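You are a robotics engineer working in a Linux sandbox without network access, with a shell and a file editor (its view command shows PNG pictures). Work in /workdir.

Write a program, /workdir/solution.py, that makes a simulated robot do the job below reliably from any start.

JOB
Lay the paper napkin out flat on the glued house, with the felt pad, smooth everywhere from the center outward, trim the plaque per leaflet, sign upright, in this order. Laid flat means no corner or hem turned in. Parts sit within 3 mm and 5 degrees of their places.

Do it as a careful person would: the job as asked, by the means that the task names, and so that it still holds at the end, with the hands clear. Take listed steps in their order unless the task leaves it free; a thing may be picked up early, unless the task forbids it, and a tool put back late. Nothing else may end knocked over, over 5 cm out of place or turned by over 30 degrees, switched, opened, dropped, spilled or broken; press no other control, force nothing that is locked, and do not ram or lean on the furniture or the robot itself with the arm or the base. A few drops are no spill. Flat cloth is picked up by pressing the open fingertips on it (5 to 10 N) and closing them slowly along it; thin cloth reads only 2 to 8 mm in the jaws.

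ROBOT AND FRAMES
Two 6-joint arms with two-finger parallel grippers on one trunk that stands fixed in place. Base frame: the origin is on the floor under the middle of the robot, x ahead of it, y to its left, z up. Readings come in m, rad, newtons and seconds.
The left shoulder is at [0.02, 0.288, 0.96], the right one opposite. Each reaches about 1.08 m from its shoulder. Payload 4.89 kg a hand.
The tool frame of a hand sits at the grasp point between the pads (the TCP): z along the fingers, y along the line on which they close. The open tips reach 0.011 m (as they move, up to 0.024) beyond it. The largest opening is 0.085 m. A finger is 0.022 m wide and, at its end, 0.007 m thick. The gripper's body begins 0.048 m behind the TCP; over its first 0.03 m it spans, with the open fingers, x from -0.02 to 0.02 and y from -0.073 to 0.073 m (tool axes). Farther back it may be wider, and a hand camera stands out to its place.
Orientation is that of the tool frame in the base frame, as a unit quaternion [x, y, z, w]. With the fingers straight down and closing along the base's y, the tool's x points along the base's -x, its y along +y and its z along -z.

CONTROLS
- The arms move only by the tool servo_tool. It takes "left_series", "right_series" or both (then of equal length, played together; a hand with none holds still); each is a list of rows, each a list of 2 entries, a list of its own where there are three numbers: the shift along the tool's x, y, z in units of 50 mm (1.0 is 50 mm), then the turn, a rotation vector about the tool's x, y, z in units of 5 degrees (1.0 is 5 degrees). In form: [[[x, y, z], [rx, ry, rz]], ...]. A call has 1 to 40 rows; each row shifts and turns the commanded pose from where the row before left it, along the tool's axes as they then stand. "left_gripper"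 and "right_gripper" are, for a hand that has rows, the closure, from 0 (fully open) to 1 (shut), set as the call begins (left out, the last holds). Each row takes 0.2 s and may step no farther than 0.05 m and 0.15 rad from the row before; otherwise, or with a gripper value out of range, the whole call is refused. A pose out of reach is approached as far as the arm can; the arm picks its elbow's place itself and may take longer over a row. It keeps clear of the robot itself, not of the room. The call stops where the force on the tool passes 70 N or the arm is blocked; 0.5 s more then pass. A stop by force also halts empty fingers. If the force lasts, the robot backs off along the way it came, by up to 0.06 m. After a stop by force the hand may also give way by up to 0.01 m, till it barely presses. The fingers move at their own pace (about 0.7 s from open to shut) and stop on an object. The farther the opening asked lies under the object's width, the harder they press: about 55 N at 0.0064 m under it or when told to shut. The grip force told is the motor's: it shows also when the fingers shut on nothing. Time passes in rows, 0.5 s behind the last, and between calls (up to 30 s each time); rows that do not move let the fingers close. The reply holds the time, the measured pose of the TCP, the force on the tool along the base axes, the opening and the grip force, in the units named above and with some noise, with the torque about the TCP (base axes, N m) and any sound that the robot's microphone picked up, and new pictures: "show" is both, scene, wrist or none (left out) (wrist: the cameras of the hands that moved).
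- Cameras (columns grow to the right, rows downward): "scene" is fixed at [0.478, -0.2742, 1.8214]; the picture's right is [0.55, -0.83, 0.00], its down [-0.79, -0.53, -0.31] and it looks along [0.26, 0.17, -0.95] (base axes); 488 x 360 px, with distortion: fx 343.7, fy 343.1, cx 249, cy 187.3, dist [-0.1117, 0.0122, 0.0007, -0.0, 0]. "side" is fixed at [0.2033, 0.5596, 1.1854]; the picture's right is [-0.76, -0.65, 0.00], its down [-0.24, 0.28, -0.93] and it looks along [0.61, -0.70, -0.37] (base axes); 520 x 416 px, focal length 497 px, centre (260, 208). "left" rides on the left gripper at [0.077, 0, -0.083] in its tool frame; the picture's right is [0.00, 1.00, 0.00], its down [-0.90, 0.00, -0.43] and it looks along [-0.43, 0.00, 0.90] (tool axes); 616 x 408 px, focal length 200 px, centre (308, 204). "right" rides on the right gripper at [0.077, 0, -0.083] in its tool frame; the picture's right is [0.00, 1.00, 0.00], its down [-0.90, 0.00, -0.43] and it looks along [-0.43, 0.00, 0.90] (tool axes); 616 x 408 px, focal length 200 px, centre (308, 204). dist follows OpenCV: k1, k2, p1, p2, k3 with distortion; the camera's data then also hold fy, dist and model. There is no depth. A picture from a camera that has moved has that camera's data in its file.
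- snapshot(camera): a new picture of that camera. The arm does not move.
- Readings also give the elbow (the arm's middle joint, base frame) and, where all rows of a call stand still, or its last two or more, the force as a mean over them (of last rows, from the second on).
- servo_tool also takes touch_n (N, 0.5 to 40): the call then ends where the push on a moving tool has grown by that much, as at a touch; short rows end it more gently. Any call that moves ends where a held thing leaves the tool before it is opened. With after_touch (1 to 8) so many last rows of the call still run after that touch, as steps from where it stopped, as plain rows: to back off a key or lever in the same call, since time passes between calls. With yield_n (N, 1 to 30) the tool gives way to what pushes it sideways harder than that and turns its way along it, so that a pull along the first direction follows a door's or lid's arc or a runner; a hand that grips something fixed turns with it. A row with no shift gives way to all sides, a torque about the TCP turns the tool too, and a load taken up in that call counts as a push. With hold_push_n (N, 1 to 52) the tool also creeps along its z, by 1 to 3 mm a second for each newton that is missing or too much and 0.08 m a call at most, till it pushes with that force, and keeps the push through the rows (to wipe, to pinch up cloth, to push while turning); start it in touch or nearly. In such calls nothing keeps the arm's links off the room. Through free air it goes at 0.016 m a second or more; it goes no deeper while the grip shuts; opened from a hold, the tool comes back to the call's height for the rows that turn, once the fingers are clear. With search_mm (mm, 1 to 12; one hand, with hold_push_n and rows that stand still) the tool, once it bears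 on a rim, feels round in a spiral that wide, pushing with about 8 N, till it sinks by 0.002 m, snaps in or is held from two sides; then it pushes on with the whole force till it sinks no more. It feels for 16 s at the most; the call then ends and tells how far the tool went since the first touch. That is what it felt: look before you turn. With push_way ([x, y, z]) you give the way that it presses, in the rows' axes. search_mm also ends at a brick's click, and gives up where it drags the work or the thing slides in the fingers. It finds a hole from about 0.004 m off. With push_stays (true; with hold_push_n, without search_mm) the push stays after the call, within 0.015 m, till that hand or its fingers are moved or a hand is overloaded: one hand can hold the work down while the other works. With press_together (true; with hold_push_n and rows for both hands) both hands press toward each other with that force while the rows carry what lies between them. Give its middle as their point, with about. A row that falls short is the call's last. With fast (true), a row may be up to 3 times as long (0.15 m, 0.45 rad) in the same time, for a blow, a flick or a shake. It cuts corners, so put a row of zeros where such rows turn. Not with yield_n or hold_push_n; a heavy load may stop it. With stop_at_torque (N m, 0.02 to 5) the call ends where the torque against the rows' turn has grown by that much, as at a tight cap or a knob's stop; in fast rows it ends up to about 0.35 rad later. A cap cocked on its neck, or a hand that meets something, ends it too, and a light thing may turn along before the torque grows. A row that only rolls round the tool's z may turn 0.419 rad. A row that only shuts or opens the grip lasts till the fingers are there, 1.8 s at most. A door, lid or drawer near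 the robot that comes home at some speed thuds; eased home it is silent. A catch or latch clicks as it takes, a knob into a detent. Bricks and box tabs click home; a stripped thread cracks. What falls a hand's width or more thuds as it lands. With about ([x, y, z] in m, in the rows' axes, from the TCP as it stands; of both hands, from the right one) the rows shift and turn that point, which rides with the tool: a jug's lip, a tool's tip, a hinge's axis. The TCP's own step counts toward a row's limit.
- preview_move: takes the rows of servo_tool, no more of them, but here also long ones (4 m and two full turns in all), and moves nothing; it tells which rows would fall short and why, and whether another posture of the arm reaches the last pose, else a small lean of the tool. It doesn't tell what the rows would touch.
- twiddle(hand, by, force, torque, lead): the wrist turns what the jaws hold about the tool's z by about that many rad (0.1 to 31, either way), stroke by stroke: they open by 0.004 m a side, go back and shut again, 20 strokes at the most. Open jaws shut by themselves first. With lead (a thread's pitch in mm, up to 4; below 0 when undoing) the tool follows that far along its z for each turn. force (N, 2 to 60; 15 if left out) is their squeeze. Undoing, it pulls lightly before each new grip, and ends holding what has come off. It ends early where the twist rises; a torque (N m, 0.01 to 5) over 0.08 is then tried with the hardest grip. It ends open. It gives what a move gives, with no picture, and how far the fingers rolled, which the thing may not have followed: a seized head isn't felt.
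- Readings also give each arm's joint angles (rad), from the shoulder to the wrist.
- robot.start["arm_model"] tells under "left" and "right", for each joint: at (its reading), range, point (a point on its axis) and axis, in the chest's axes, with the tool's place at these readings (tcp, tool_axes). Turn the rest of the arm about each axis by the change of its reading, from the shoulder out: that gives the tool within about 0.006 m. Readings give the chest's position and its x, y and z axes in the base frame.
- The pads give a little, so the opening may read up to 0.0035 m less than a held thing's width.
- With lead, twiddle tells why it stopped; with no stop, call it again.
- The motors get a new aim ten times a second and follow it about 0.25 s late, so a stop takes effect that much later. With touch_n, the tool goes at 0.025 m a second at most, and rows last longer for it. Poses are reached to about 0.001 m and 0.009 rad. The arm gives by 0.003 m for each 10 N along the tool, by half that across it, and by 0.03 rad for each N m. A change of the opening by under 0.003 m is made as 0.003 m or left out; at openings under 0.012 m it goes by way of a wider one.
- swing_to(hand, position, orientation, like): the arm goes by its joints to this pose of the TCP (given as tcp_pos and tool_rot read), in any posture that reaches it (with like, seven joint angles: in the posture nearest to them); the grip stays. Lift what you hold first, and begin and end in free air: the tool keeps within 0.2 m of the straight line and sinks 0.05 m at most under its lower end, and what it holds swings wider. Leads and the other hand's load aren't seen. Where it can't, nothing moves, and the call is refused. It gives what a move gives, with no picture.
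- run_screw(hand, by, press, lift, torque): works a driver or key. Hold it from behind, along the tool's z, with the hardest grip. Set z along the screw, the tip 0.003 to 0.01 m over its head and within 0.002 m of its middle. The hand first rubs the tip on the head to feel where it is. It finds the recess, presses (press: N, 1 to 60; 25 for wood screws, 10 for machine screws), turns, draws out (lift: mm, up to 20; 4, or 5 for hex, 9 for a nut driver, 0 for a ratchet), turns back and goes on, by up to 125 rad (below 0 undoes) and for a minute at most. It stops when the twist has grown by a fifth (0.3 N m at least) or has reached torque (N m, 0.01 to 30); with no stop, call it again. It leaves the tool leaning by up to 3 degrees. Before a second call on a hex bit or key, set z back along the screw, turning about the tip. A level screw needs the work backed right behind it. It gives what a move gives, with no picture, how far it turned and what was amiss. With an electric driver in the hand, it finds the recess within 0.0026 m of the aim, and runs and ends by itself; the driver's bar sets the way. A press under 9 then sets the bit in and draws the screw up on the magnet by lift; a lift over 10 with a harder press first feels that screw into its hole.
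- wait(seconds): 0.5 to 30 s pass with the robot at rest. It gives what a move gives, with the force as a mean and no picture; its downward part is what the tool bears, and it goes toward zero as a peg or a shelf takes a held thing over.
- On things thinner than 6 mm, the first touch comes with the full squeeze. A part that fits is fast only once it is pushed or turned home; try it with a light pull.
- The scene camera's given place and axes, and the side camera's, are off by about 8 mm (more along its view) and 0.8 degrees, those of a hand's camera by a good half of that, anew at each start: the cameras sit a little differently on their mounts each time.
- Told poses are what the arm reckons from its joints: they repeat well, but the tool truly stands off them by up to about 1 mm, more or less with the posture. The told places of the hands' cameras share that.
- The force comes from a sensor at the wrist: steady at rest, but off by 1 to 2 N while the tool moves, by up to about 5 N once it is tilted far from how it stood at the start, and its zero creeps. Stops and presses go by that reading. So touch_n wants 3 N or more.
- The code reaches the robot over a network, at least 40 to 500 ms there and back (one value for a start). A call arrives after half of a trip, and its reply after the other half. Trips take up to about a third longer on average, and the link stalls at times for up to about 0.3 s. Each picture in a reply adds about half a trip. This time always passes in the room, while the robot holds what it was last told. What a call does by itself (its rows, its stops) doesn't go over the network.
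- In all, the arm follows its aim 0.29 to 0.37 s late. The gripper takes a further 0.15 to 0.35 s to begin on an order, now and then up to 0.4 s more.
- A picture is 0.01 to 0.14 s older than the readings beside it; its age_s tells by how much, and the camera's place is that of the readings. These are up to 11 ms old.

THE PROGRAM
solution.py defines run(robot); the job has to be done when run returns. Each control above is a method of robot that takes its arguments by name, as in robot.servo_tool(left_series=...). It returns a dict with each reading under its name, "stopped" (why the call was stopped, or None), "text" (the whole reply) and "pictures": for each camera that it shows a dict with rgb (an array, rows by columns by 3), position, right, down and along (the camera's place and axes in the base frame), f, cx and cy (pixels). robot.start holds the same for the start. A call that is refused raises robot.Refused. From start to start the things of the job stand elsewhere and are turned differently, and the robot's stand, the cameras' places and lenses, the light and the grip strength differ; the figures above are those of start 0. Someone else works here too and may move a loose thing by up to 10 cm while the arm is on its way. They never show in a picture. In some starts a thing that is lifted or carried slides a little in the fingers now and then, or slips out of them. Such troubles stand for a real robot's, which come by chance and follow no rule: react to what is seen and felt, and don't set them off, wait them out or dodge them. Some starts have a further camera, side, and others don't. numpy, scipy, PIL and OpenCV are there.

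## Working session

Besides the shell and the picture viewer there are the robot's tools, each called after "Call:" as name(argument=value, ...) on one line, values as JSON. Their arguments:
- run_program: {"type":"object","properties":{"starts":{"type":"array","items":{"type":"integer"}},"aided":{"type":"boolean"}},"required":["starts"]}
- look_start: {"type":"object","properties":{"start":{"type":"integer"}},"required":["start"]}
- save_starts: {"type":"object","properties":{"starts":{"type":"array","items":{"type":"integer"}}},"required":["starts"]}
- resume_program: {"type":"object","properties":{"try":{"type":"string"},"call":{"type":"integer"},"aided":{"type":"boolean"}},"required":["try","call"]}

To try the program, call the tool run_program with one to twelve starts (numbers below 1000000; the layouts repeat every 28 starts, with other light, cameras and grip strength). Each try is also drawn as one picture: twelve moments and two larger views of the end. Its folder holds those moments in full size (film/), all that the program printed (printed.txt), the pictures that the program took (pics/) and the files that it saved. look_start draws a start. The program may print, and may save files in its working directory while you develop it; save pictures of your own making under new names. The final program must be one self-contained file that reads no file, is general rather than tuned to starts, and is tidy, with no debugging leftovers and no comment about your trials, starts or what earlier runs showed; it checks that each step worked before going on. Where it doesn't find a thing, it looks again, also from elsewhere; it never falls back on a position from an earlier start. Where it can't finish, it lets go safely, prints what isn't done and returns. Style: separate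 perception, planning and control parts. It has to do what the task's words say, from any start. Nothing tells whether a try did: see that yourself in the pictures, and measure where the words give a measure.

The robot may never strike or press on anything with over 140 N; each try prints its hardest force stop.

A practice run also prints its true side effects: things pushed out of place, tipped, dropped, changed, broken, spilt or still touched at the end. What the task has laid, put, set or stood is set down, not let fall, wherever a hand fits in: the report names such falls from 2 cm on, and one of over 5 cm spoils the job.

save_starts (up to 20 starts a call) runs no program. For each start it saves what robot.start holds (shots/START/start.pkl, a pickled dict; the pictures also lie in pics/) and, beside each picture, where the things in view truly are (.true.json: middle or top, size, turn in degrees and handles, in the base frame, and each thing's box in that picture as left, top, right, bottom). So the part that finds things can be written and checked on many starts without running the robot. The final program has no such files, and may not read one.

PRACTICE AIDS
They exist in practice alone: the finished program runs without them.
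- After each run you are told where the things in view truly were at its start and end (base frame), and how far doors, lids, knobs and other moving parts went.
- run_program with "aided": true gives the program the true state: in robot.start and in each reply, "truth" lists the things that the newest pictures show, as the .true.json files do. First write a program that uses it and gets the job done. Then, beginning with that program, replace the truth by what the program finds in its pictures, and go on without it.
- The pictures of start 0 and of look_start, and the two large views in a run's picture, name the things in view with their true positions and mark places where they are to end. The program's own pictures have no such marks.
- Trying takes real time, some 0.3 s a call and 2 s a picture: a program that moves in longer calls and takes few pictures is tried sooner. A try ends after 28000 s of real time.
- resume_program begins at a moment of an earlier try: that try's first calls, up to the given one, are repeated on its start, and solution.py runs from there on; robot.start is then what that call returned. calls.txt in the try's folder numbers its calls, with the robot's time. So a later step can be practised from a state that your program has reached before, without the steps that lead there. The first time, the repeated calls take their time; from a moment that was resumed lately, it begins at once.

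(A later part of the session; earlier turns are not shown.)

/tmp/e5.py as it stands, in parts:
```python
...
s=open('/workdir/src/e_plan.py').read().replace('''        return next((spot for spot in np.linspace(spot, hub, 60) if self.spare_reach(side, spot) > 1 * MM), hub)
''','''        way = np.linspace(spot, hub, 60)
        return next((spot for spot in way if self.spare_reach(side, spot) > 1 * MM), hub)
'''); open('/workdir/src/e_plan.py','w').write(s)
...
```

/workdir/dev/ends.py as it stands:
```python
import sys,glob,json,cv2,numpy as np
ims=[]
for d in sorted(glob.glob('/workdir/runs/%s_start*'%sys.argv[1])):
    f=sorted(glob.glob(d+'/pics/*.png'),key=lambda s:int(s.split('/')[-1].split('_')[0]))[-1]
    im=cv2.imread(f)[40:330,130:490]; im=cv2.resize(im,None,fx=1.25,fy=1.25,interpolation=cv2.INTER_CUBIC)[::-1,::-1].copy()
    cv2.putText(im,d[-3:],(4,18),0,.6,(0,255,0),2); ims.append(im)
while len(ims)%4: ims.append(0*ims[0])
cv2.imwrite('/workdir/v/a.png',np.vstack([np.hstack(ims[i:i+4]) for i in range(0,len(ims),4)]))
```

Call:
run_program(starts=[236,237,238,239,252,253,254,255,256,257,258,259])

```text
start 236: the program ran to its end; ended at 1107 s after 630 calls; force stops 0; side effects: none; picture: runs/108_start236/film.png
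truly, at the start (base frame, m): paper napkin middle [0.732, 0.222, 0.741], its own corners [[0.664, 0.276, 0.74], [0.664, 0.168, 0.74], [0.772, 0.168, 0.74], [0.773, 0.276, 0.741]], 100% lying open; glued house top [0.784, 0.006, 0.778], turned -94.0 degrees; felt pad middle [0.86, 0.344, 0.759], turned -152.0 degrees; plaque middle [0.796, 0.005, 0.759], turned -94.0 degrees; roof slat middle [0.81, -0.454, 0.756], turned 177.0 degrees; roof slat middle [0.698, -0.431, 0.756], turned 95.0 degrees; chimney middle [0.915, -0.203, 0.755], turned -41.0 degrees; flat tree middle [0.936, -0.328, 0.753], turned -157.0 degrees; flat tree middle [0.789, -0.246, 0.753], turned -139.0 degrees; star middle [0.613, -0.229, 0.75], turned 132.0 degrees; snowflake disc middle [0.738, 0.309, 0.75], turned 162.0 degrees; noel sign middle [0.705, -0.218, 0.75], turned 101.0 degrees; gold tree middle [0.677, 0.407, 0.772], turned 180.0 degrees
truly, at the end (base frame, m): paper napkin middle [0.779, 0.007, 0.779], its own corners [[0.714, 0.063, 0.783], [0.71, -0.043, 0.778], [0.812, -0.043, 0.781], [0.819, 0.05, 0.786]], 98% lying open; glued house top [0.783, 0.007, 0.778], turned -94.0 degrees; felt pad middle [0.86, 0.345, 0.759], turned -151.0 degrees; plaque middle [0.795, 0.006, 0.759], turned -94.0 degrees; roof slat middle [0.855, -0.033, 0.774], turned -142.0 degrees; roof slat middle [0.859, 0.036, 0.774], turned -46.0 degrees; chimney middle [0.884, -0.048, 0.773], turned -94.0 degrees; flat tree middle [0.751, 0.112, 0.771], turned -94.0 degrees; flat tree middle [0.736, -0.092, 0.771], turned -95.0 degrees; star middle [0.9, 0.091, 0.768], turned -166.0 degrees; snowflake disc middle [0.884, -0.104, 0.768], turned -94.0 degrees; noel sign middle [0.675, 0.015, 0.768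], turned -94.0 degrees; tiny house middle [0.677, 0.475, 0.773], turned -84.0 degrees; gold tree middle [0.677, 0.407, 0.772], turned 180.0 degrees; favor base middle [0.675, 0.58, 0.753], turned -90.0 degrees
The napkin is laid and smoothed, and the plaque is trimmed.

start 237: the program ran to its end; ended at 1180 s after 600 calls; force stops 0; side effects: none; picture: runs/108_start237/film.png
truly, at the start (base frame, m): paper napkin middle [0.732, 0.222, 0.741], its own corners [[0.664, 0.276, 0.74], [0.664, 0.168, 0.74], [0.772, 0.168, 0.74], [0.773, 0.276, 0.741]], 100% lying open; glued house top [0.77, 0.013, 0.778], turned -86.0 degrees; felt pad middle [0.667, 0.341, 0.759], turned -82.0 degrees; plaque middle [0.782, 0.014, 0.759], turned -86.0 degrees; roof slat middle [0.64, -0.252, 0.756], turned -80.0 degrees; roof slat middle [0.925, -0.352, 0.756], turned 154.0 degrees; chimney middle [0.799, -0.353, 0.755], turned 78.0 degrees; flat tree middle [0.794, -0.225, 0.753], turned -169.0 degrees; flat tree middle [0.677, -0.484, 0.753], turned -99.0 degrees; star middle [0.909, -0.27, 0.75], turned -108.0 degrees; snowflake disc middle [0.623, 0.239, 0.75], turned 60.0 degrees; noel sign middle [0.708, -0.252, 0.75], turned -97.0 degrees; gold tree middle [0.677, 0.407, 0.772], turned 180.0 degrees; tiny house middle [0.677, 0.475, 0.773], turned -84.0 degrees
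truly, at the end (base frame, m): paper napkin middle [0.765, 0.013, 0.779], its own corners [[0.695, 0.062, 0.784], [0.705, -0.042, 0.782], [0.805, -0.035, 0.779], [0.799, 0.058, 0.785]], 98% lying open; glued house top [0.769, 0.012, 0.778], turned -87.0 degrees; felt pad middle [0.668, 0.341, 0.759], turned -81.0 degrees; plaque middle [0.781, 0.013, 0.759], turned -87.0 degrees; roof slat middle [0.842, 0.051, 0.774], turned -39.0 degrees; roof slat middle [0.846, -0.018, 0.774], turned -135.0 degrees; chimney middle [0.876, -0.029, 0.773], turned -87.0 degrees; flat tree middle [0.724, 0.112, 0.771], turned -87.0 degrees; flat tree middle [0.736, -0.092, 0.771], turned -87.0 degrees; star middle [0.871, 0.114, 0.768], turned 57.0 degrees; snowflake disc middle [0.885, -0.085, 0.768], turned 92.0 degrees; noel sign middle [0.661, 0.005, 0.768], turned -87.0 degrees; tiny house middle [0.677, 0.475, 0.773], turned -84.0 degrees; gold tree middle [0.677, 0.407, 0.772], turned 180.0 degrees; favor base middle [0.675, 0.58, 0.753], turned -90.0 degrees
The napkin is laid and smoothed, and the plaque is trimmed.

start 238: the program ran to its end; ended at 1222 s after 650 calls; force stops 0; side effects: none; picture: runs/108_start238/film.png
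truly, at the start (base frame, m): paper napkin middle [0.782, 0.172, 0.741], its own corners [[0.714, 0.226, 0.74], [0.714, 0.118, 0.74], [0.822, 0.118, 0.74], [0.823, 0.226, 0.741]], 100% lying open; glued house top [0.83, -0.031, 0.778], turned -88.0 degrees; felt pad middle [0.894, 0.315, 0.759], turned 139.0 degrees; plaque middle [0.842, -0.031, 0.759], turned -88.0 degrees; roof slat middle [0.688, -0.268, 0.756], turned -79.0 degrees; roof slat middle [0.82, -0.45, 0.756], turned -75.0 degrees; chimney middle [0.939, -0.278, 0.755], turned 137.0 degrees; flat tree middle [0.81, -0.29, 0.753], turned 170.0 degrees; flat tree middle [0.97, -0.483, 0.753], turned 124.0 degrees; star middle [0.931, -0.37, 0.75], turned -28.0 degrees; snowflake disc middle [0.786, 0.314, 0.75], turned 162.0 degrees; noel sign middle [0.743, -0.253, 0.75], turned 86.0 degrees; gold tree middle [0.727, 0.357, 0.772], turned 180.0 degrees; tiny house middle [0.727, 0.425, 0.773], turned -84.0 degrees; favor base middle [0.725, 0.53, 0.753], turned -90.0 degrees; white tray middle [0.89, 0.475, 0.751], turned -90.0 degrees
truly, at the end (base frame, m): paper napkin middle [0.801, -0.028, 0.779], its own corners [[0.731, 0.022, 0.784], [0.738, -0.085, 0.781], [0.842, -0.073, 0.783], [0.835, 0.015, 0.784]], 96% lying open; glued house top [0.804, -0.029, 0.778], turned -87.0 degrees; felt pad middle [0.862, 0.234, 0.759], turned 150.0 degrees; plaque middle [0.816, -0.029, 0.759], turned -87.0 degrees; roof slat middle [0.88, -0.06, 0.774], turned -136.0 degrees; roof slat middle [0.877, 0.009, 0.774], turned -39.0 degrees; chimney middle [0.911, -0.071, 0.773], turned -88.0 degrees; flat tree middle [0.771, -0.133, 0.771], turned -87.0 degrees; flat tree middle [0.76, 0.071, 0.771],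 turned -88.0 degrees; star middle [0.907, 0.069, 0.768], turned 128.0 degrees; snowflake disc middle [0.919, -0.128, 0.768], turned -147.0 degrees; noel sign middle [0.696, -0.035, 0.768], turned -87.0 degrees; tiny house middle [0.727, 0.425, 0.773], turned -84.0 degrees; favor base middle [0.725, 0.53, 0.753], turned -90.0 degrees; gold tree middle [0.727, 0.357, 0.772], turned 180.0 degrees
The napkin is laid and smoothed, and the plaque is trimmed.

start 239: the program ran to its end; ended at 1328 s after 641 calls; force stops 0; side effects: none; picture: runs/108_start239/film.png
truly, at the start (base frame, m): paper napkin middle [0.782, 0.172, 0.741], its own corners [[0.714, 0.226, 0.74], [0.714, 0.118, 0.74], [0.822, 0.118, 0.74], [0.822, 0.226, 0.741]], 100% lying open; glued house top [0.844, -0.04, 0.778], turned -90.0 degrees; felt pad middle [0.951, 0.248, 0.759], turned -100.0 degrees; plaque middle [0.856, -0.04, 0.759], turned -90.0 degrees; roof slat middle [0.921, -0.245, 0.756], turned 162.0 degrees; roof slat middle [0.691, -0.346, 0.756], turned -89.0 degrees; chimney middle [0.872, -0.495, 0.755], turned 178.0 degrees; flat tree middle [0.754, -0.36, 0.753], turned -1.0 degrees; flat tree middle [0.9, -0.327, 0.753], turned 83.0 degrees; star middle [0.799, -0.24, 0.75], turned -163.0 degrees; snowflake disc middle [0.743, 0.271, 0.75], turned -21.0 degrees; noel sign middle [0.766, -0.538, 0.75], turned -13.0 degrees; gold tree middle [0.727, 0.357, 0.772], turned -180.0 degrees; tiny house middle [0.727, 0.425, 0.773], turned -84.0 degrees
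truly, at the end (base frame, m): paper napkin middle [0.807, -0.025, 0.779], its own corners [[0.739, 0.028, 0.778], [0.745, -0.08, 0.784], [0.848, -0.073, 0.779], [0.843, 0.02, 0.784]], 97% lying open; glued house top [0.81, -0.024, 0.778], turned -89.0 degrees; felt pad middle [0.952, 0.248, 0.759], turned -101.0 degrees; plaque middle [0.822, -0.024, 0.759], turned -89.0 degrees; roof slat middle [0.885, -0.058, 0.774], turned -137.0 degrees; roof slat middle [0.884, 0.012, 0.774], turned -40.0 degrees; chimney middle [0.916, -0.07, 0.773], turned -89.0 degrees; flat tree middle [0.772, -0.127, 0.771], turned -89.0 degrees; flat tree middle [0.769, 0.077, 0.771], turned -89.0 degrees; star middle [0.917, 0.074, 0.768], turned 54.0 degrees; snowflake disc middle [0.921, -0.126, 0.768], turned -148.0 degrees; noel sign middle [0.702, -0.026, 0.768], turned -89.0 degrees; tiny house middle [0.727, 0.425, 0.773], turned -84.0 degrees; favor base middle [0.725, 0.53, 0.753], turned -90.0 degrees; gold tree middle [0.727, 0.357, 0.772], turned -180.0 degrees
the sign slipped from the right hand; trying again
The napkin is laid and smoothed, and the plaque is trimmed.

start 252: the program ran to its end; ended at 575 s after 272 calls; force stops 0; side effects: none; picture: runs/108_start252/film.png
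truly, at the start (base frame, m): paper napkin middle [0.732, 0.122, 0.741], its own corners [[0.664, 0.176, 0.74], [0.664, 0.068, 0.74], [0.772, 0.068, 0.74], [0.772, 0.176, 0.741]], 100% lying open; glued house top [0.809, -0.078, 0.778], turned -92.0 degrees; felt pad middle [0.817, 0.26, 0.759], turned 142.0 degrees; plaque middle [0.821, -0.078, 0.759], turned -92.0 degrees; roof slat middle [0.624, -0.313, 0.756], turned -74.0 degrees; roof slat middle [0.675, -0.582, 0.756], turned -158.0 degrees; chimney middle [0.959, -0.334, 0.755], turned -16.0 degrees; flat tree middle [0.78, -0.322, 0.753], turned -85.0 degrees; flat tree middle [0.745, -0.435, 0.753], turned 5.0 degrees; star middle [0.889, -0.495, 0.75], turned -143.0 degrees; snowflake disc middle [0.628, 0.052, 0.75], turned 174.0 degrees; noel sign middle [0.696, -0.305, 0.75], turned 103.0 degrees
truly, at the end (base frame, m): paper napkin middle [0.783, -0.073, 0.78], its own corners [[0.738, -0.032, 0.781], [0.723, -0.107, 0.78], [0.814, -0.117, 0.784], [0.811, -0.026, 0.789]], 64% lying open; glued house top [0.78, -0.078, 0.778], turned -92.0 degrees; felt pad middle [0.716, 0.125, 0.759], turned 179.0 degrees; plaque middle [0.792, -0.079, 0.759], turned -92.0 degrees; roof slat middle [0.624, -0.313, 0.756], turned -74.0 degrees; roof slat middle [0.675, -0.582, 0.756], turned -158.0 degrees; chimney middle [0.959, -0.334, 0.755], turned -16.0 degrees; flat tree middle [0.78, -0.322, 0.753], turned -85.0 degrees; flat tree middle [0.745, -0.435, 0.753], turned 5.0 degrees; star middle [0.889, -0.495, 0.75], turned -143.0 degrees; snowflake disc middle [0.628, 0.052, 0.75], turned 174.0 degrees; noel sign middle [0.696, -0.305, 0.75], turned 103.0 degrees; favor base middle [0.675, 0.48, 0.753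], turned -90.0 degrees; tiny house middle [0.677, 0.375, 0.773], turned -84.0 degrees; gold tree middle [0.677, 0.307, 0.772], turned -180.0 degrees
Stopped: the napkin has come off the house. Not done: smoothing it, fitting the chimney, fitting the roof slat, fitting the roof slat, fitting the tree, fitting the tree, fitting the snowflake disc, fitting the star, fitting the sign.

start 253: the program ran to its end; ended at 1186 s after 599 calls; force stops 0; side effects: none; picture: runs/108_start253/film.png
truly, at the start (base frame, m): paper napkin middle [0.732, 0.222, 0.741], its own corners [[0.664, 0.276, 0.74], [0.664, 0.168, 0.74], [0.772, 0.168, 0.74], [0.773, 0.276, 0.741]], 100% lying open; glued house top [0.793, -0.001, 0.778], turned -95.0 degrees; felt pad middle [0.857, 0.266, 0.759], turned -132.0 degrees; plaque middle [0.805, -0.002, 0.759], turned -95.0 degrees; roof slat middle [0.87, -0.259, 0.756], turned 80.0 degrees; roof slat middle [0.719, -0.481, 0.756], turned 167.0 degrees; chimney middle [0.642, -0.357, 0.755], turned -8.0 degrees; flat tree middle [0.774, -0.243, 0.753], turned -72.0 degrees; flat tree middle [0.731, -0.349, 0.753], turned 28.0 degrees; star middle [0.673, -0.212, 0.75], turned -96.0 degrees; snowflake disc middle [0.72, 0.314, 0.75], turned -100.0 degrees; noel sign middle [0.952, -0.396, 0.75], turned 171.0 degrees; gold tree middle [0.677, 0.407, 0.772], turned 180.0 degrees; tiny house middle [0.677, 0.475, 0.773], turned -84.0 degrees
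truly, at the end (base frame, m): paper napkin middle [0.787, -0.004, 0.779], its own corners [[0.724, 0.055, 0.781], [0.718, -0.052, 0.781], [0.821, -0.055, 0.78], [0.825, 0.036, 0.786]], 100% lying open; glued house top [0.793, -0.004, 0.778], turned -95.0 degrees; felt pad middle [0.856, 0.264, 0.759], turned -131.0 degrees; plaque middle [0.804, -0.005, 0.759], turned -95.0 degrees; roof slat middle [0.87, 0.023, 0.774], turned -48.0 degrees; roof slat middle [0.863, -0.046, 0.774], turned -143.0 degrees; chimney middle [0.892, -0.06, 0.773], turned -95.0 degrees; flat tree middle [0.745, -0.101, 0.771], turned -95.0 degrees; flat tree middle [0.763, 0.102, 0.771], turned -95.0 degrees; star middle [0.911, 0.083, 0.768], turned -23.0 degrees; snowflake disc middle [0.892, -0.118, 0.768], turned -97.0 degrees; noel sign middle [0.685, 0.006, 0.768], turned -96.0 degrees; tiny house middle [0.677, 0.475, 0.773], turned -84.0 degrees; gold tree middle [0.677, 0.407, 0.772], turned 180.0 degrees; favor base middle [0.675, 0.58, 0.753], turned -90.0 degrees
The napkin is laid and smoothed, and the plaque is trimmed.

start 254: the program ran to its end; ended at 1284 s after 683 calls; force stops 0; side effects: none; picture: runs/108_start254/film.png
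truly, at the start (base frame, m): paper napkin middle [0.732, 0.222, 0.741], its own corners [[0.664, 0.276, 0.74], [0.664, 0.168, 0.74], [0.772, 0.168, 0.74], [0.773, 0.276, 0.741]], 100% lying open; glued house top [0.861, 0.005, 0.778], turned 2.0 degrees; felt pad middle [0.896, 0.276, 0.759], turned 34.0 degrees; plaque middle [0.861, 0.017, 0.759], turned 2.0 degrees; roof slat middle [0.678, -0.089, 0.756], turned -69.0 degrees; roof slat middle [0.813, -0.239, 0.756], turned -81.0 degrees; chimney middle [0.802, -0.346, 0.755], turned 107.0 degrees; flat tree middle [0.714, -0.217, 0.753], turned 177.0 degrees; flat tree middle [0.994, -0.257, 0.753], turned -16.0 degrees; star middle [0.859, -0.422, 0.75], turned -19.0 degrees; snowflake disc middle [0.621, 0.188, 0.75], turned -41.0 degrees; noel sign middle [0.691, -0.433, 0.75], turned 131.0 degrees; gold tree middle [0.677, 0.407, 0.772], turned 180.0 degrees
truly, at the end (base frame, m): paper napkin middle [0.839, 0.008, 0.779], its own corners [[0.785, -0.058, 0.784], [0.892, -0.056, 0.782], [0.885, 0.046, 0.785], [0.79, 0.047, 0.782]], 100% lying open; glued house top [0.839, 0.011, 0.778], turned 1.0 degrees; felt pad middle [0.896, 0.275, 0.759], turned 35.0 degrees; plaque middle [0.839, 0.023, 0.759], turned 1.0 degrees; roof slat middle [0.872, 0.086, 0.774], turned -47.0 degrees; roof slat middle [0.803, 0.085, 0.774], turned 49.0 degrees; chimney middle [0.884, 0.116, 0.773], turned 1.0 degrees; flat tree middle [0.941, -0.027, 0.771], turned 1.0 degrees; flat tree middle [0.737, -0.03, 0.771], turned 0.0 degrees; star middle [0.742, 0.121, 0.768], turned 0.0 degrees; snowflake disc middle [0.941, 0.122, 0.768], turned -179.0 degrees; noel sign middle [0.84, -0.097, 0.768], turned 1.0 degrees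; tiny house middle [0.677, 0.475, 0.773], turned -84.0 degrees; gold tree middle [0.677, 0.407, 0.772], turned 180.0 degrees; favor base middle [0.675, 0.58, 0.753], turned -90.0 degrees
The napkin is laid and smoothed, and the plaque is trimmed.

start 255: the program ran to its end; ended at 1169 s after 625 calls; force stops 0; side effects: none; picture: runs/108_start255/film.png
truly, at the start (base frame, m): paper napkin middle [0.732, 0.222, 0.741], its own corners [[0.664, 0.276, 0.74], [0.664, 0.168, 0.74], [0.772, 0.168, 0.74], [0.773, 0.276, 0.741]], 100% lying open; glued house top [0.765, 0.014, 0.778], turned -89.0 degrees; felt pad middle [0.902, 0.368, 0.759], turned 14.0 degrees; plaque middle [0.777, 0.014, 0.759], turned -89.0 degrees; roof slat middle [0.832, -0.328, 0.756], turned 160.0 degrees; roof slat middle [0.716, -0.399, 0.756], turned -58.0 degrees; chimney middle [0.67, -0.194, 0.755], turned 4.0 degrees; flat tree middle [0.771, -0.221, 0.753], turned -179.0 degrees; flat tree middle [0.929, -0.195, 0.753], turned -35.0 degrees; star middle [0.84, -0.427, 0.75], turned 75.0 degrees; snowflake disc middle [0.64, 0.355, 0.75], turned 94.0 degrees; noel sign middle [0.682, -0.489, 0.75], turned 178.0 degrees
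truly, at the end (base frame, m): paper napkin middle [0.76, 0.013, 0.779], its own corners [[0.689, 0.062, 0.779], [0.697, -0.043, 0.779], [0.8, -0.035, 0.778], [0.794, 0.059, 0.785]], 100% lying open; glued house top [0.764, 0.013, 0.778], turned -89.0 degrees; felt pad middle [0.902, 0.368, 0.759], turned 15.0 degrees; plaque middle [0.776, 0.013, 0.759], turned -89.0 degrees; roof slat middle [0.84, -0.019, 0.774], turned -136.0 degrees; roof slat middle [0.838, 0.05, 0.774], turned -40.0 degrees; chimney middle [0.87, -0.031, 0.773], turned -88.0 degrees; flat tree middle [0.723, 0.114, 0.771], turned -88.0 degrees; flat tree middle [0.728, -0.09, 0.771], turned -88.0 degrees; star middle [0.874, 0.111, 0.768], turned -89.0 degrees; snowflake disc middle [0.877, -0.088, 0.768], turned 152.0 degrees; noel sign middle [0.656, 0.011, 0.768], turned -88.0 degrees; tiny house middle [0.677, 0.475, 0.773], turned -84.0 degrees; gold tree middle [0.677, 0.407, 0.772], turned 180.0 degrees; favor base middle [0.675, 0.58, 0.753], turned -90.0 degrees
the star slipped from the right hand; trying again
The napkin is laid and smoothed, and the plaque is trimmed.

start 256: the program ran to its end; ended at 1125 s after 671 calls; force stops 0; side effects: none; picture: runs/108_start256/film.png
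truly, at the start (base frame, m): paper napkin middle [0.732, 0.222, 0.741], its own corners [[0.664, 0.276, 0.74], [0.664, 0.168, 0.74], [0.772, 0.168, 0.74], [0.773, 0.276, 0.741]], 100% lying open; glued house top [0.797, -0.001, 0.778], turned -91.0 degrees; felt pad middle [0.797, 0.327, 0.759], turned 149.0 degrees; plaque middle [0.809, -0.002, 0.759], turned -91.0 degrees; roof slat middle [0.644, -0.235, 0.756], turned 111.0 degrees; roof slat middle [0.805, -0.454, 0.756], turned -83.0 degrees; chimney middle [0.682, -0.473, 0.755], turned 59.0 degrees; flat tree middle [0.928, -0.213, 0.753], turned -66.0 degrees; flat tree middle [0.891, -0.331, 0.753], turned 125.0 degrees; star middle [0.693, -0.367, 0.75], turned -150.0 degrees; snowflake disc middle [0.664, 0.339, 0.75], turned -132.0 degrees; noel sign middle [0.749, -0.261, 0.75], turned -117.0 degrees; gold tree middle [0.677, 0.407, 0.772], turned 180.0 degrees; tiny house middle [0.677, 0.475, 0.773], turned -84.0 degrees; white tray middle [0.84, 0.525, 0.751], turned -90.0 degrees; favor base middle [0.675, 0.58, 0.753], turned -90.0 degrees
truly, at the end (base frame, m): paper napkin middle [0.793, -0.003, 0.779], its own corners [[0.725, 0.05, 0.778], [0.728, -0.053, 0.787], [0.83, -0.052, 0.78], [0.83, 0.039, 0.785]], 93% lying open; glued house top [0.796, -0.004, 0.778], turned -91.0 degrees; felt pad middle [0.798, 0.327, 0.759], turned 149.0 degrees; plaque middle [0.808, -0.004, 0.759], turned -91.0 degrees; roof slat middle [0.869, -0.039, 0.774], turned -139.0 degrees; roof slat middle [0.871, 0.03, 0.774], turned -43.0 degrees; chimney middle [0.899, -0.052, 0.773], turned -91.0 degrees; flat tree middle [0.755, -0.105, 0.771], turned -91.0 degrees; flat tree middle [0.758, 0.099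, 0.771], turned -90.0 degrees; star middle [0.905, 0.088, 0.768], turned 126.0 degrees; snowflake disc middle [0.904, -0.11, 0.768], turned -151.0 degrees; noel sign middle [0.688, -0.003, 0.768], turned -91.0 degrees; tiny house middle [0.677, 0.475, 0.773], turned -84.0 degrees; gold tree middle [0.677, 0.407, 0.772], turned 180.0 degrees; favor base middle [0.675, 0.58, 0.753], turned -90.0 degrees
the sign slipped from the right hand; trying again
The napkin is laid and smoothed, and the plaque is trimmed.

start 257: the program ran to its end; ended at 1109 s after 618 calls; force stops 0; side effects: none; picture: runs/108_start257/film.png
truly, at the start (base frame, m): paper napkin middle [0.732, 0.222, 0.741], its own corners [[0.664, 0.276, 0.74], [0.664, 0.168, 0.74], [0.772, 0.168, 0.74], [0.773, 0.276, 0.741]], 100% lying open; glued house top [0.753, 0.012, 0.778], turned -92.0 degrees; felt pad middle [0.85, 0.346, 0.759], turned 143.0 degrees; plaque middle [0.765, 0.012, 0.759], turned -92.0 degrees; roof slat middle [0.633, -0.208, 0.756], turned -87.0 degrees; roof slat middle [0.778, -0.456, 0.756], turned -169.0 degrees; chimney middle [0.709, -0.346, 0.755], turned -44.0 degrees; flat tree middle [0.773, -0.193, 0.753], turned -178.0 degrees; flat tree middle [0.883, -0.365, 0.753], turned 95.0 degrees; star middle [0.885, -0.197, 0.75], turned -171.0 degrees; snowflake disc middle [0.726, 0.334, 0.75], turned 167.0 degrees; noel sign middle [0.692, -0.2, 0.75], turned -87.0 degrees; gold tree middle [0.677, 0.407, 0.772], turned 180.0 degrees; tiny house middle [0.677, 0.475, 0.773], turned -84.0 degrees; favor base middle [0.675, 0.58, 0.753], turned -90.0 degrees
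truly, at the end (base frame, m): paper napkin middle [0.752, 0.013, 0.779], its own corners [[0.693, 0.065, 0.788], [0.688, -0.038, 0.782], [0.79, -0.033, 0.786], [0.788, 0.054, 0.781]], 87% lying open; glued house top [0.755, 0.012, 0.778], turned -92.0 degrees; felt pad middle [0.849, 0.346, 0.759], turned 142.0 degrees; plaque middle [0.767, 0.012, 0.759], turned -92.0 degrees; roof slat middle [0.83, 0.045, 0.774], turned -44.0 degrees; roof slat middle [0.828, -0.025, 0.774], turned -139.0 degrees; chimney middle [0.858, -0.038, 0.773], turned -92.0 degrees; flat tree middle [0.713, -0.089, 0.771], turned -91.0 degrees; flat tree middle [0.719, 0.115, 0.771], turned -91.0 degrees; star middle [0.865, 0.102, 0.768], turned 125.0 degrees; snowflake disc middle [0.862, -0.095, 0.768], turned -92.0 degrees; noel sign middle [0.647, 0.014, 0.768], turned -92.0 degrees; tiny house middle [0.677, 0.475, 0.773], turned -84.0 degrees; gold tree middle [0.677, 0.407, 0.772], turned 180.0 degrees; favor base middle [0.675, 0.58, 0.753], turned -90.0 degrees
The napkin is laid and smoothed, and the plaque is trimmed.

start 258: the program ran to its end; ended at 1192 s after 609 calls; force stops 0; side effects: none; picture: runs/108_start258/film.png
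truly, at the start (base frame, m): paper napkin middle [0.732, 0.222, 0.741], its own corners [[0.664, 0.276, 0.74], [0.664, 0.168, 0.74], [0.772, 0.168, 0.74], [0.773, 0.276, 0.741]], 100% lying open; glued house top [0.78, 0.021, 0.778], turned -91.0 degrees; felt pad middle [0.873, 0.216, 0.759], turned 81.0 degrees; plaque middle [0.792, 0.02, 0.759], turned -91.0 degrees; roof slat middle [0.711, -0.258, 0.756], turned -85.0 degrees; roof slat middle [0.683, -0.412, 0.756], turned -92.0 degrees; chimney middle [0.835, -0.45, 0.755], turned -145.0 degrees; flat tree middle [0.815, -0.188, 0.753], turned 85.0 degrees; flat tree middle [0.627, -0.365, 0.753], turned 178.0 degrees; star middle [0.993, -0.17, 0.75], turned 5.0 degrees; snowflake disc middle [0.816, 0.322, 0.75], turned 162.0 degrees; noel sign middle [0.932, -0.369, 0.75], turned -169.0 degrees; gold tree middle [0.677, 0.407, 0.772], turned 180.0 degrees; tiny house middle [0.677, 0.475, 0.773], turned -84.0 degrees
truly, at the end (base frame, m): paper napkin middle [0.776, 0.022, 0.78], its own corners [[0.709, 0.077, 0.784], [0.711, -0.03, 0.778], [0.814, -0.028, 0.781], [0.812, 0.062, 0.785]], 100% lying open; glued house top [0.779, 0.021, 0.778], turned -91.0 degrees; felt pad middle [0.873, 0.218, 0.759], turned 81.0 degrees; plaque middle [0.791, 0.021, 0.759], turned -91.0 degrees; roof slat middle [0.853, -0.016, 0.774], turned -139.0 degrees; roof slat middle [0.855, 0.054, 0.774], turned -43.0 degrees; chimney middle [0.883, -0.028, 0.773], turned -92.0 degrees; flat tree middle [0.742, 0.124, 0.771], turned -91.0 degrees; flat tree middle [0.738, -0.08, 0.771], turned -91.0 degrees; star middle [0.889, 0.115, 0.768], turned 52.0 degrees; snowflake disc middle [0.887, -0.085, 0.768], turned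 -91.0 degrees; noel sign middle [0.671, 0.023, 0.768], turned -92.0 degrees; tiny house middle [0.677, 0.475, 0.773], turned -84.0 degrees; gold tree middle [0.677, 0.407, 0.772], turned 180.0 degrees; favor base middle [0.675, 0.58, 0.753], turned -90.0 degrees
The napkin is laid and smoothed, and the plaque is trimmed.

start 259: the program ran to its end; ended at 1095 s after 649 calls; force stops 0; side effects: none; picture: runs/108_start259/film.png
truly, at the start (base frame, m): paper napkin middle [0.782, 0.122, 0.741], its own corners [[0.714, 0.176, 0.74], [0.714, 0.068, 0.74], [0.822, 0.068, 0.74], [0.822, 0.176, 0.741]], 100% lying open; glued house top [0.832, -0.12, 0.778], turned 2.0 degrees; felt pad middle [0.816, 0.245, 0.759], turned -115.0 degrees; plaque middle [0.832, -0.108, 0.759], turned 2.0 degrees; roof slat middle [0.691, -0.447, 0.756], turned 78.0 degrees; roof slat middle [0.766, -0.588, 0.756], turned -19.0 degrees; chimney middle [0.768, -0.504, 0.755], turned -123.0 degrees; flat tree middle [0.924, -0.349, 0.753], turned -61.0 degrees; flat tree middle [0.796, -0.422, 0.753], turned 94.0 degrees; star middle [0.829, -0.33, 0.75], turned -174.0 degrees; snowflake disc middle [0.723, 0.224, 0.75], turned 92.0 degrees; noel sign middle [0.74, -0.327, 0.75], turned -93.0 degrees; gold tree middle [0.727, 0.307, 0.772], turned -180.0 degrees; tiny house middle [0.727, 0.375, 0.773], turned -84.0 degrees
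truly, at the end (base frame, m): paper napkin middle [0.795, -0.106, 0.779], its own corners [[0.744, -0.175, 0.78], [0.85, -0.171, 0.786], [0.837, -0.066, 0.787], [0.747, -0.068, 0.784]], 100% lying open; glued house top [0.795, -0.104, 0.778], turned 0.0 degrees; felt pad middle [0.816, 0.243, 0.759], turned -113.0 degrees; plaque middle [0.795, -0.092, 0.759], turned 0.0 degrees; roof slat middle [0.76, -0.029, 0.774], turned 48.0 degrees; roof slat middle [0.83, -0.029, 0.774], turned -48.0 degrees; chimney middle [0.841, 0.001, 0.773], turned -1.0 degrees; flat tree middle [0.693, -0.143, 0.771], turned 0.0 degrees; flat tree middle [0.897, -0.142, 0.771], turned -1.0 degrees; star middle [0.701, 0.003, 0.768], turned -143.0 degrees; snowflake disc middle [0.898, 0.007, 0.768], turned 60.0 degrees; noel sign middle [0.796, -0.212, 0.768], turned 0.0 degrees; favor base middle [0.725, 0.48, 0.753], turned -90.0 degrees; tiny house middle [0.727, 0.375, 0.773], turned -84.0 degrees
The napkin is laid and smoothed, and the plaque is trimmed.
```

```bash
cd /workdir; python3 dev/ends.py 108
```

```text
(no output)
```

View /workdir/v/a.png

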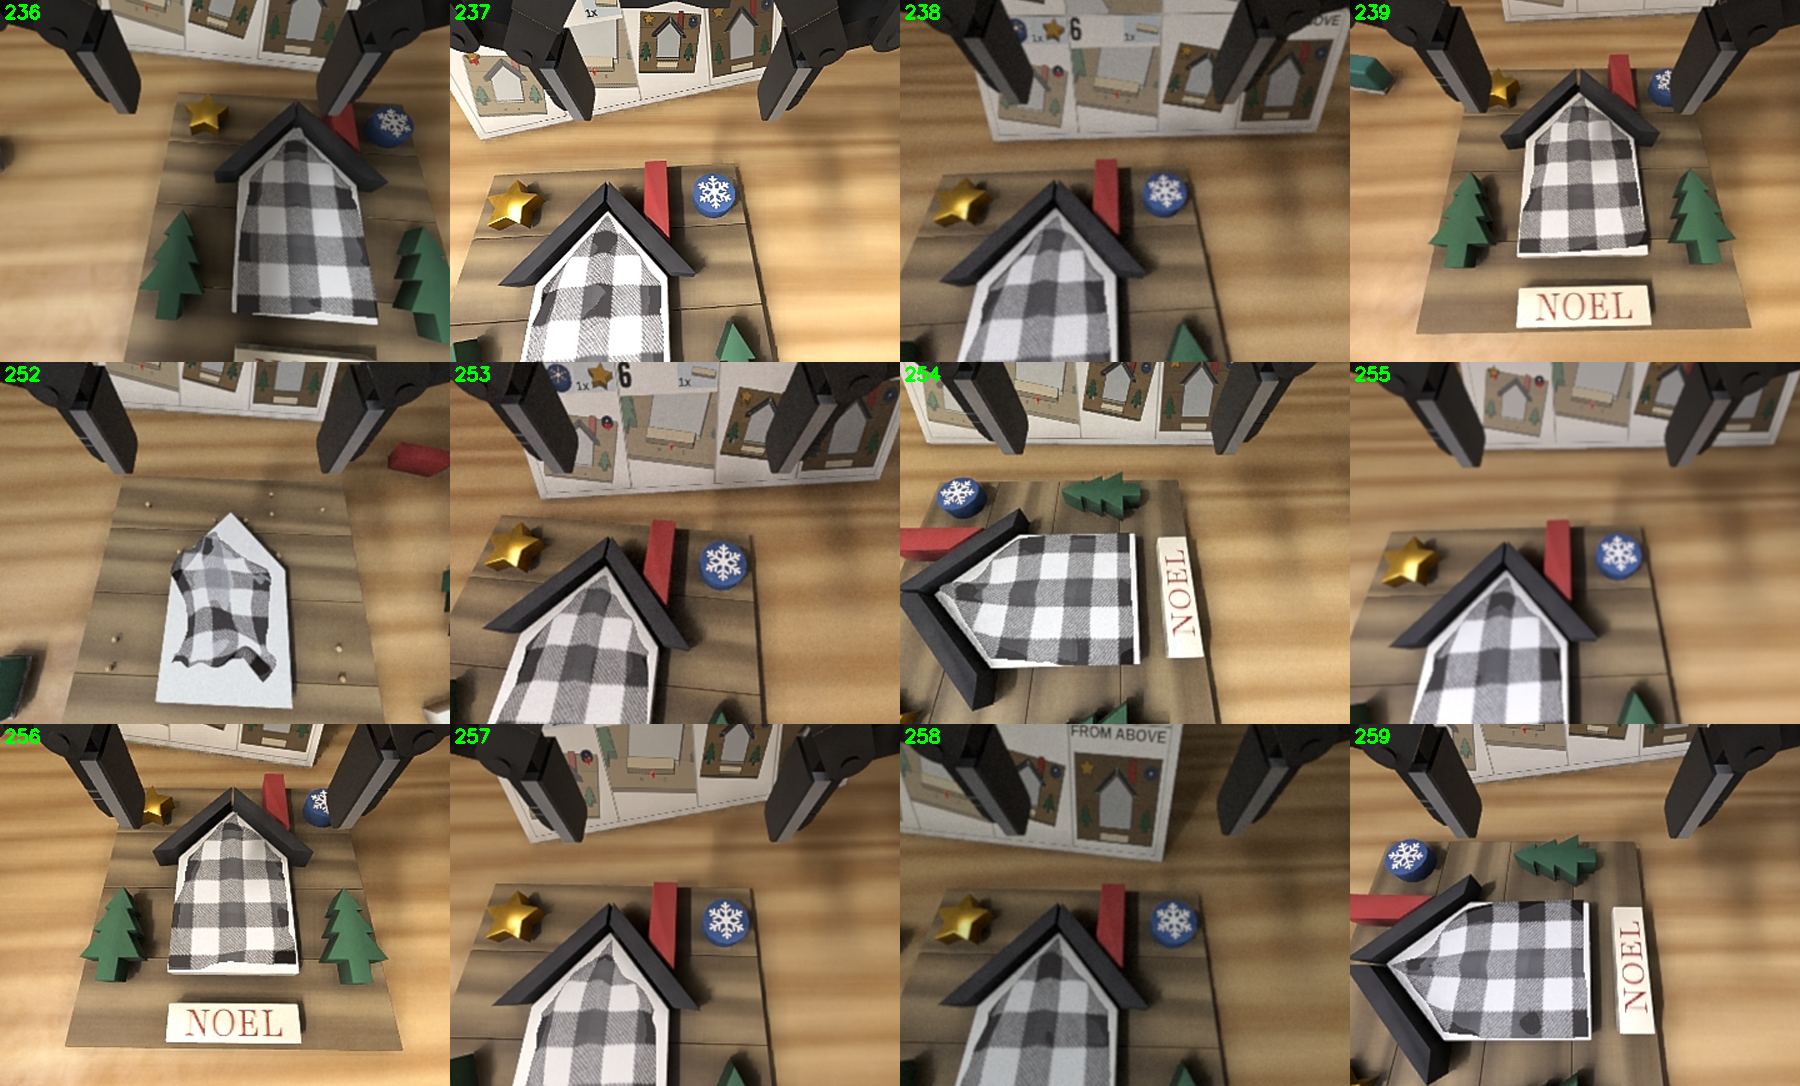

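View /workdir/runs/108_start252/film.png

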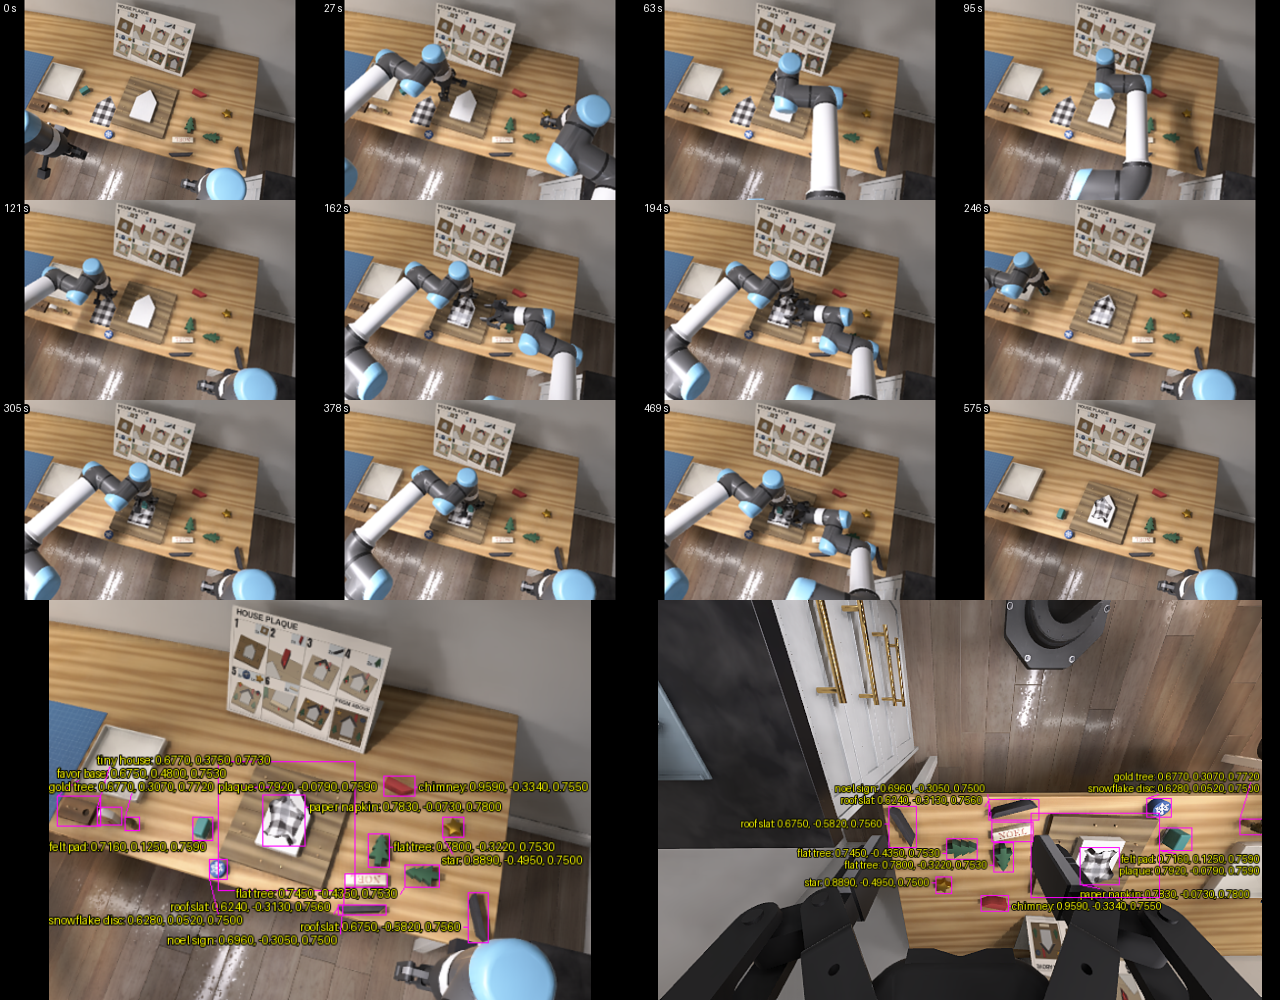

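```bash
cd /workdir; ls runs/108_start252/film runs/108_start252/pics | tr '\n' ' '; python3 - <<'E'
import cv2,glob,numpy as np
F=sorted(glob.glob('/workdir/runs/108_start252/film/*'))
print(F)
ims=[cv2.imread(f) for f in F]; print([i.shape for i in ims])
E
cat dev/t45.py | head -40; cat runs/108_start252/calls.txt | awk 'NR>105{printf "%s:%s%s ",$1,$2,($4=="servo_tool"?"":"S")}'
```

```text
runs/108_start252/film: 00_0s.png 01_27s.png 02_63s.png 03_95s.png 04_121s.png 05_162s.png 06_194s.png 07_246s.png 08_305s.png 09_378s.png 10_469s.png 11_575s.png  runs/108_start252/pics: 000_left.json 000_left.png 000_right.json 000_right.png 000_scene.json 000_scene.png 000_side.json 000_side.png 002_left.json 002_left.png 005_right.json 005_right.png 007_right.json 007_right.png 010_right.json 010_right.png 012_left.json 012_left.png 015_left.json 015_left.png 017_left.json 017_left.png 020_left.json 020_left.png 022_left.json 022_left.png 025_left.json 025_left.png 027_left.json 027_left.png 031_right.json 031_right.png 034_right.json 034_right.png 036_right.json 036_right.png 039_right.json 039_right.png 041_right.json 041_right.png 051_right.json 051_right.png 060_right.json 060_right.png 064_left.json 064_left.png 067_left.json 067_left.png 069_left.json 069_left.png 090_right.json 090_right.png 104_right.json 104_right.png 122_left.json 122_left.png 125_left.json 125_left.png 127_left.json 127_left.png 130_left.json 130_left.png 135_left.json 135_left.png 137_left.json 137_left.png 302_left.json 302_left.png 311_right.json 311_right.png 313_right.json 313_right.png ['/workdir/runs/108_start252/film/00_0s.png', '/workdir/runs/108_start252/film/01_27s.png', '/workdir/runs/108_start252/film/02_63s.png', '/workdir/runs/108_start252/film/03_95s.png', '/workdir/runs/108_start252/film/04_121s.png',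 '/workdir/runs/108_start252/film/05_162s.png', '/workdir/runs/108_start252/film/06_194s.png', '/workdir/runs/108_start252/film/07_246s.png', '/workdir/runs/108_start252/film/08_305s.png', '/workdir/runs/108_start252/film/09_378s.png', '/workdir/runs/108_start252/film/10_469s.png', '/workdir/runs/108_start252/film/11_575s.png']
[(400, 640, 3), (400, 640, 3), (400, 640, 3), (400, 640, 3), (400, 640, 3), (400, 640, 3), (400, 640, 3), (400, 640, 3), (400, 640, 3), (400, 640, 3), (400, 640, 3), (400, 640, 3)]
exec(open('dev/t7.py').read().split("if __name__")[0])
def note(*a): pass
import json,os
def picviews(run):
    F=sorted(glob.glob('/workdir/runs/%s/pics/*.png'%run))[4:]; S=pickle.load(open('/workdir/shots/0/start.pkl','rb')); eyes={}
    for h in HANDS:
        P=pose_of(S[h+'_tcp_pos'],Rotation.from_quat(S[h+'_tool_rot']).as_matrix()); eyes[h]=Eye(inverse(P)@camera_pose(S['pictures'][h]))
    def get(i,opening=.085):
        f=F[i-4]; j=json.load(open(f[:-4]+'.json')); h=f.split('_')[-1][:-4]; j=dict(j,rgb=cv2.imread(f)[...,::-1])
        v=View(j,eyes[h],opening); v.side=h; return v
    return eyes,get
def picbench(run):
    eyes,get=picviews(run); V=[get(i) for i in range(4,20)]; V6=V[:6]; I=np.eye(4); P={}
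    for h in HANDS: eyes[h].wood=table_tint([v for v in V6 if v.side==h])
    f=sightings(HOUSE,V6,WORKSPACE,count=2)[0]
    for h in HANDS:
        own=[v for v in V[6:] if v.side==h]
        g=fit_pose([(HOUSE,I)],f.pose,own,searches=(16,8,4,2),calibrate=True)
        P[h]=fit_pose([(HOUSE,I),(BOARD,I)],g.pose,own+[v for v in V6 if v.side==h],searches=(4,2,2),calibrate=True).pose
    top=find_worktop(V6,P['left']); F=find_things(V6,top,P['left'])
    B=Bench(P,[Thing(*x) for x in F],top,*survey_clutter(V6,[(BOARD,P['left']),(HOUSE,P['left']),*F],top,P['left']))
    return B,Planner(B,K),get
if __name__=='__main__':
    B,pl,get=picbench('090_start211'); print(get(32).tool[:3,3],B.worktop)
    B.loose.remove(B.things(NAPKIN)[0]); B.move_plaque('left',upright(.826,-.021,TABLE,-89)); pad=B.things(PAD)[0]; sm=Smoothing(B,K)
    import time
    print([s for s in pl.free_spots(pad)])
    for n in (FEW,MANY):
        t=time.time(); S=pl.stopovers(pad,sm.aims('right'),pl.resting_places(pad,n)); print(time.time()-t,len(S),[(a.pose[:2,3],round(yaw_of(a.pose)),round(a.cost,1)) for a in S][:40:4])
    g=[g for g in grasps_of(pad,'left') if g.light][0]
    t=time.time(); A=pl.places_aside(g,sm.aims('right')); c,a=pl.best_aim(g,A); print(time.time()-t,c,a.pose[:2,3])
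    pad.pose=upright(.895,.29,TABLE,0); t=time.time(); g,d=pl.taking(pad,sm.aims('right')); print(time.time()-t,g and (g.side,g.grip),d)
106:245.9 107:247.5 108:247.9S 109:252.4 110:252.8S 111:254.5 112:256.4 113:258.8 114:260.4 115:261.9 116:263.5 117:265.3 118:267.7 119:269.3 120:270.6 121:272.4 122:274.2 123:276.6 124:278.3 125:279.7 126:281.5 127:283.3 128:285.8 129:287.4 130:288.8 131:290.5 132:292.4 133:294.8 134:296.4 135:297.7 136:299.3 137:301.1 138:303.5 139:305.1 140:306.5 141:308.2 142:310.0 143:312.5 144:314.1 145:315.5 146:317.3 147:319.1 148:321.5 149:323.1 150:324.7 151:326.3 152:328.1 153:330.4 154:332.1 155:333.5 156:335.3 157:337.2 158:339.6 159:341.2 160:342.6 161:344.6 162:346.4 163:348.9 164:350.5 165:351.9 166:353.9 167:355.7 168:358.1 169:359.7 170:361.1 171:363.1 172:364.9 173:367.3 174:369.0 175:370.4 176:373.5 177:375.3 178:377.8 179:379.4 180:380.7 181:382.2 182:384.2 183:386.1 184:388.5 185:390.3 186:391.7 187:393.3 188:395.1 189:397.6 190:399.3 191:401.6 192:404.0 193:405.8 194:408.3 195:409.9 196:411.3 197:412.9 198:414.8 199:417.3 200:418.9 201:420.3 202:422.3 203:424.1 204:426.5 205:428.1 206:430.1 207:434.4 208:436.4 209:438.6 210:440.2 211:442.2 212:444.2 213:446.2 214:447.8 215:450.2 216:453.0 217:454.5 218:456.2 219:457.9 220:460.4 221:463.8 222:465.2 223:467.0 224:468.7 225:471.1 226:474.3 227:475.8 228:477.1 229:478.9 230:480.6 231:483.0 232:487.4 233:488.8 234:490.1 235:492.2 236:493.9 237:496.3 238:499.6 239:501.0 240:502.8 241:504.4 242:506.8 243:510.8 244:512.2 245:513.6 246:515.6 247:517.2 248:519.7 249:523.5 250:524.9 251:526.7 252:528.3 253:530.7 254:532.5 255:536.0 256:537.7 257:539.0 258:541.1 259:545.4 260:548.6 261:549.0S 262:551.7 263:553.6 264:556.1 265:557.9 266:559.4 267:563.4 268:567.6 269:568.0S 270:570.0 271:570.4S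 272:574.9 
```

```bash
cd /workdir; python3 - <<'E'
import cv2,glob,numpy as np
d='/workdir/runs/108_start252/'
F=sorted(glob.glob(d+'film/*'))[7:]
ims=[cv2.resize(cv2.imread(f)[170:290,210:350],None,fx=3,fy=3,interpolation=cv2.INTER_CUBIC) for f in F]
for n in ('122_left','302_left','311_right'):
    im=cv2.imread(d+'pics/%s.png'%n)[::-1,::-1]; ims.append(cv2.resize(im[50:350,130:480],(420,360)))
cv2.imwrite('v/a.png',np.vstack([np.hstack(ims[:4]),np.hstack(ims[4:])]))
E
```

```text
(no output)
```

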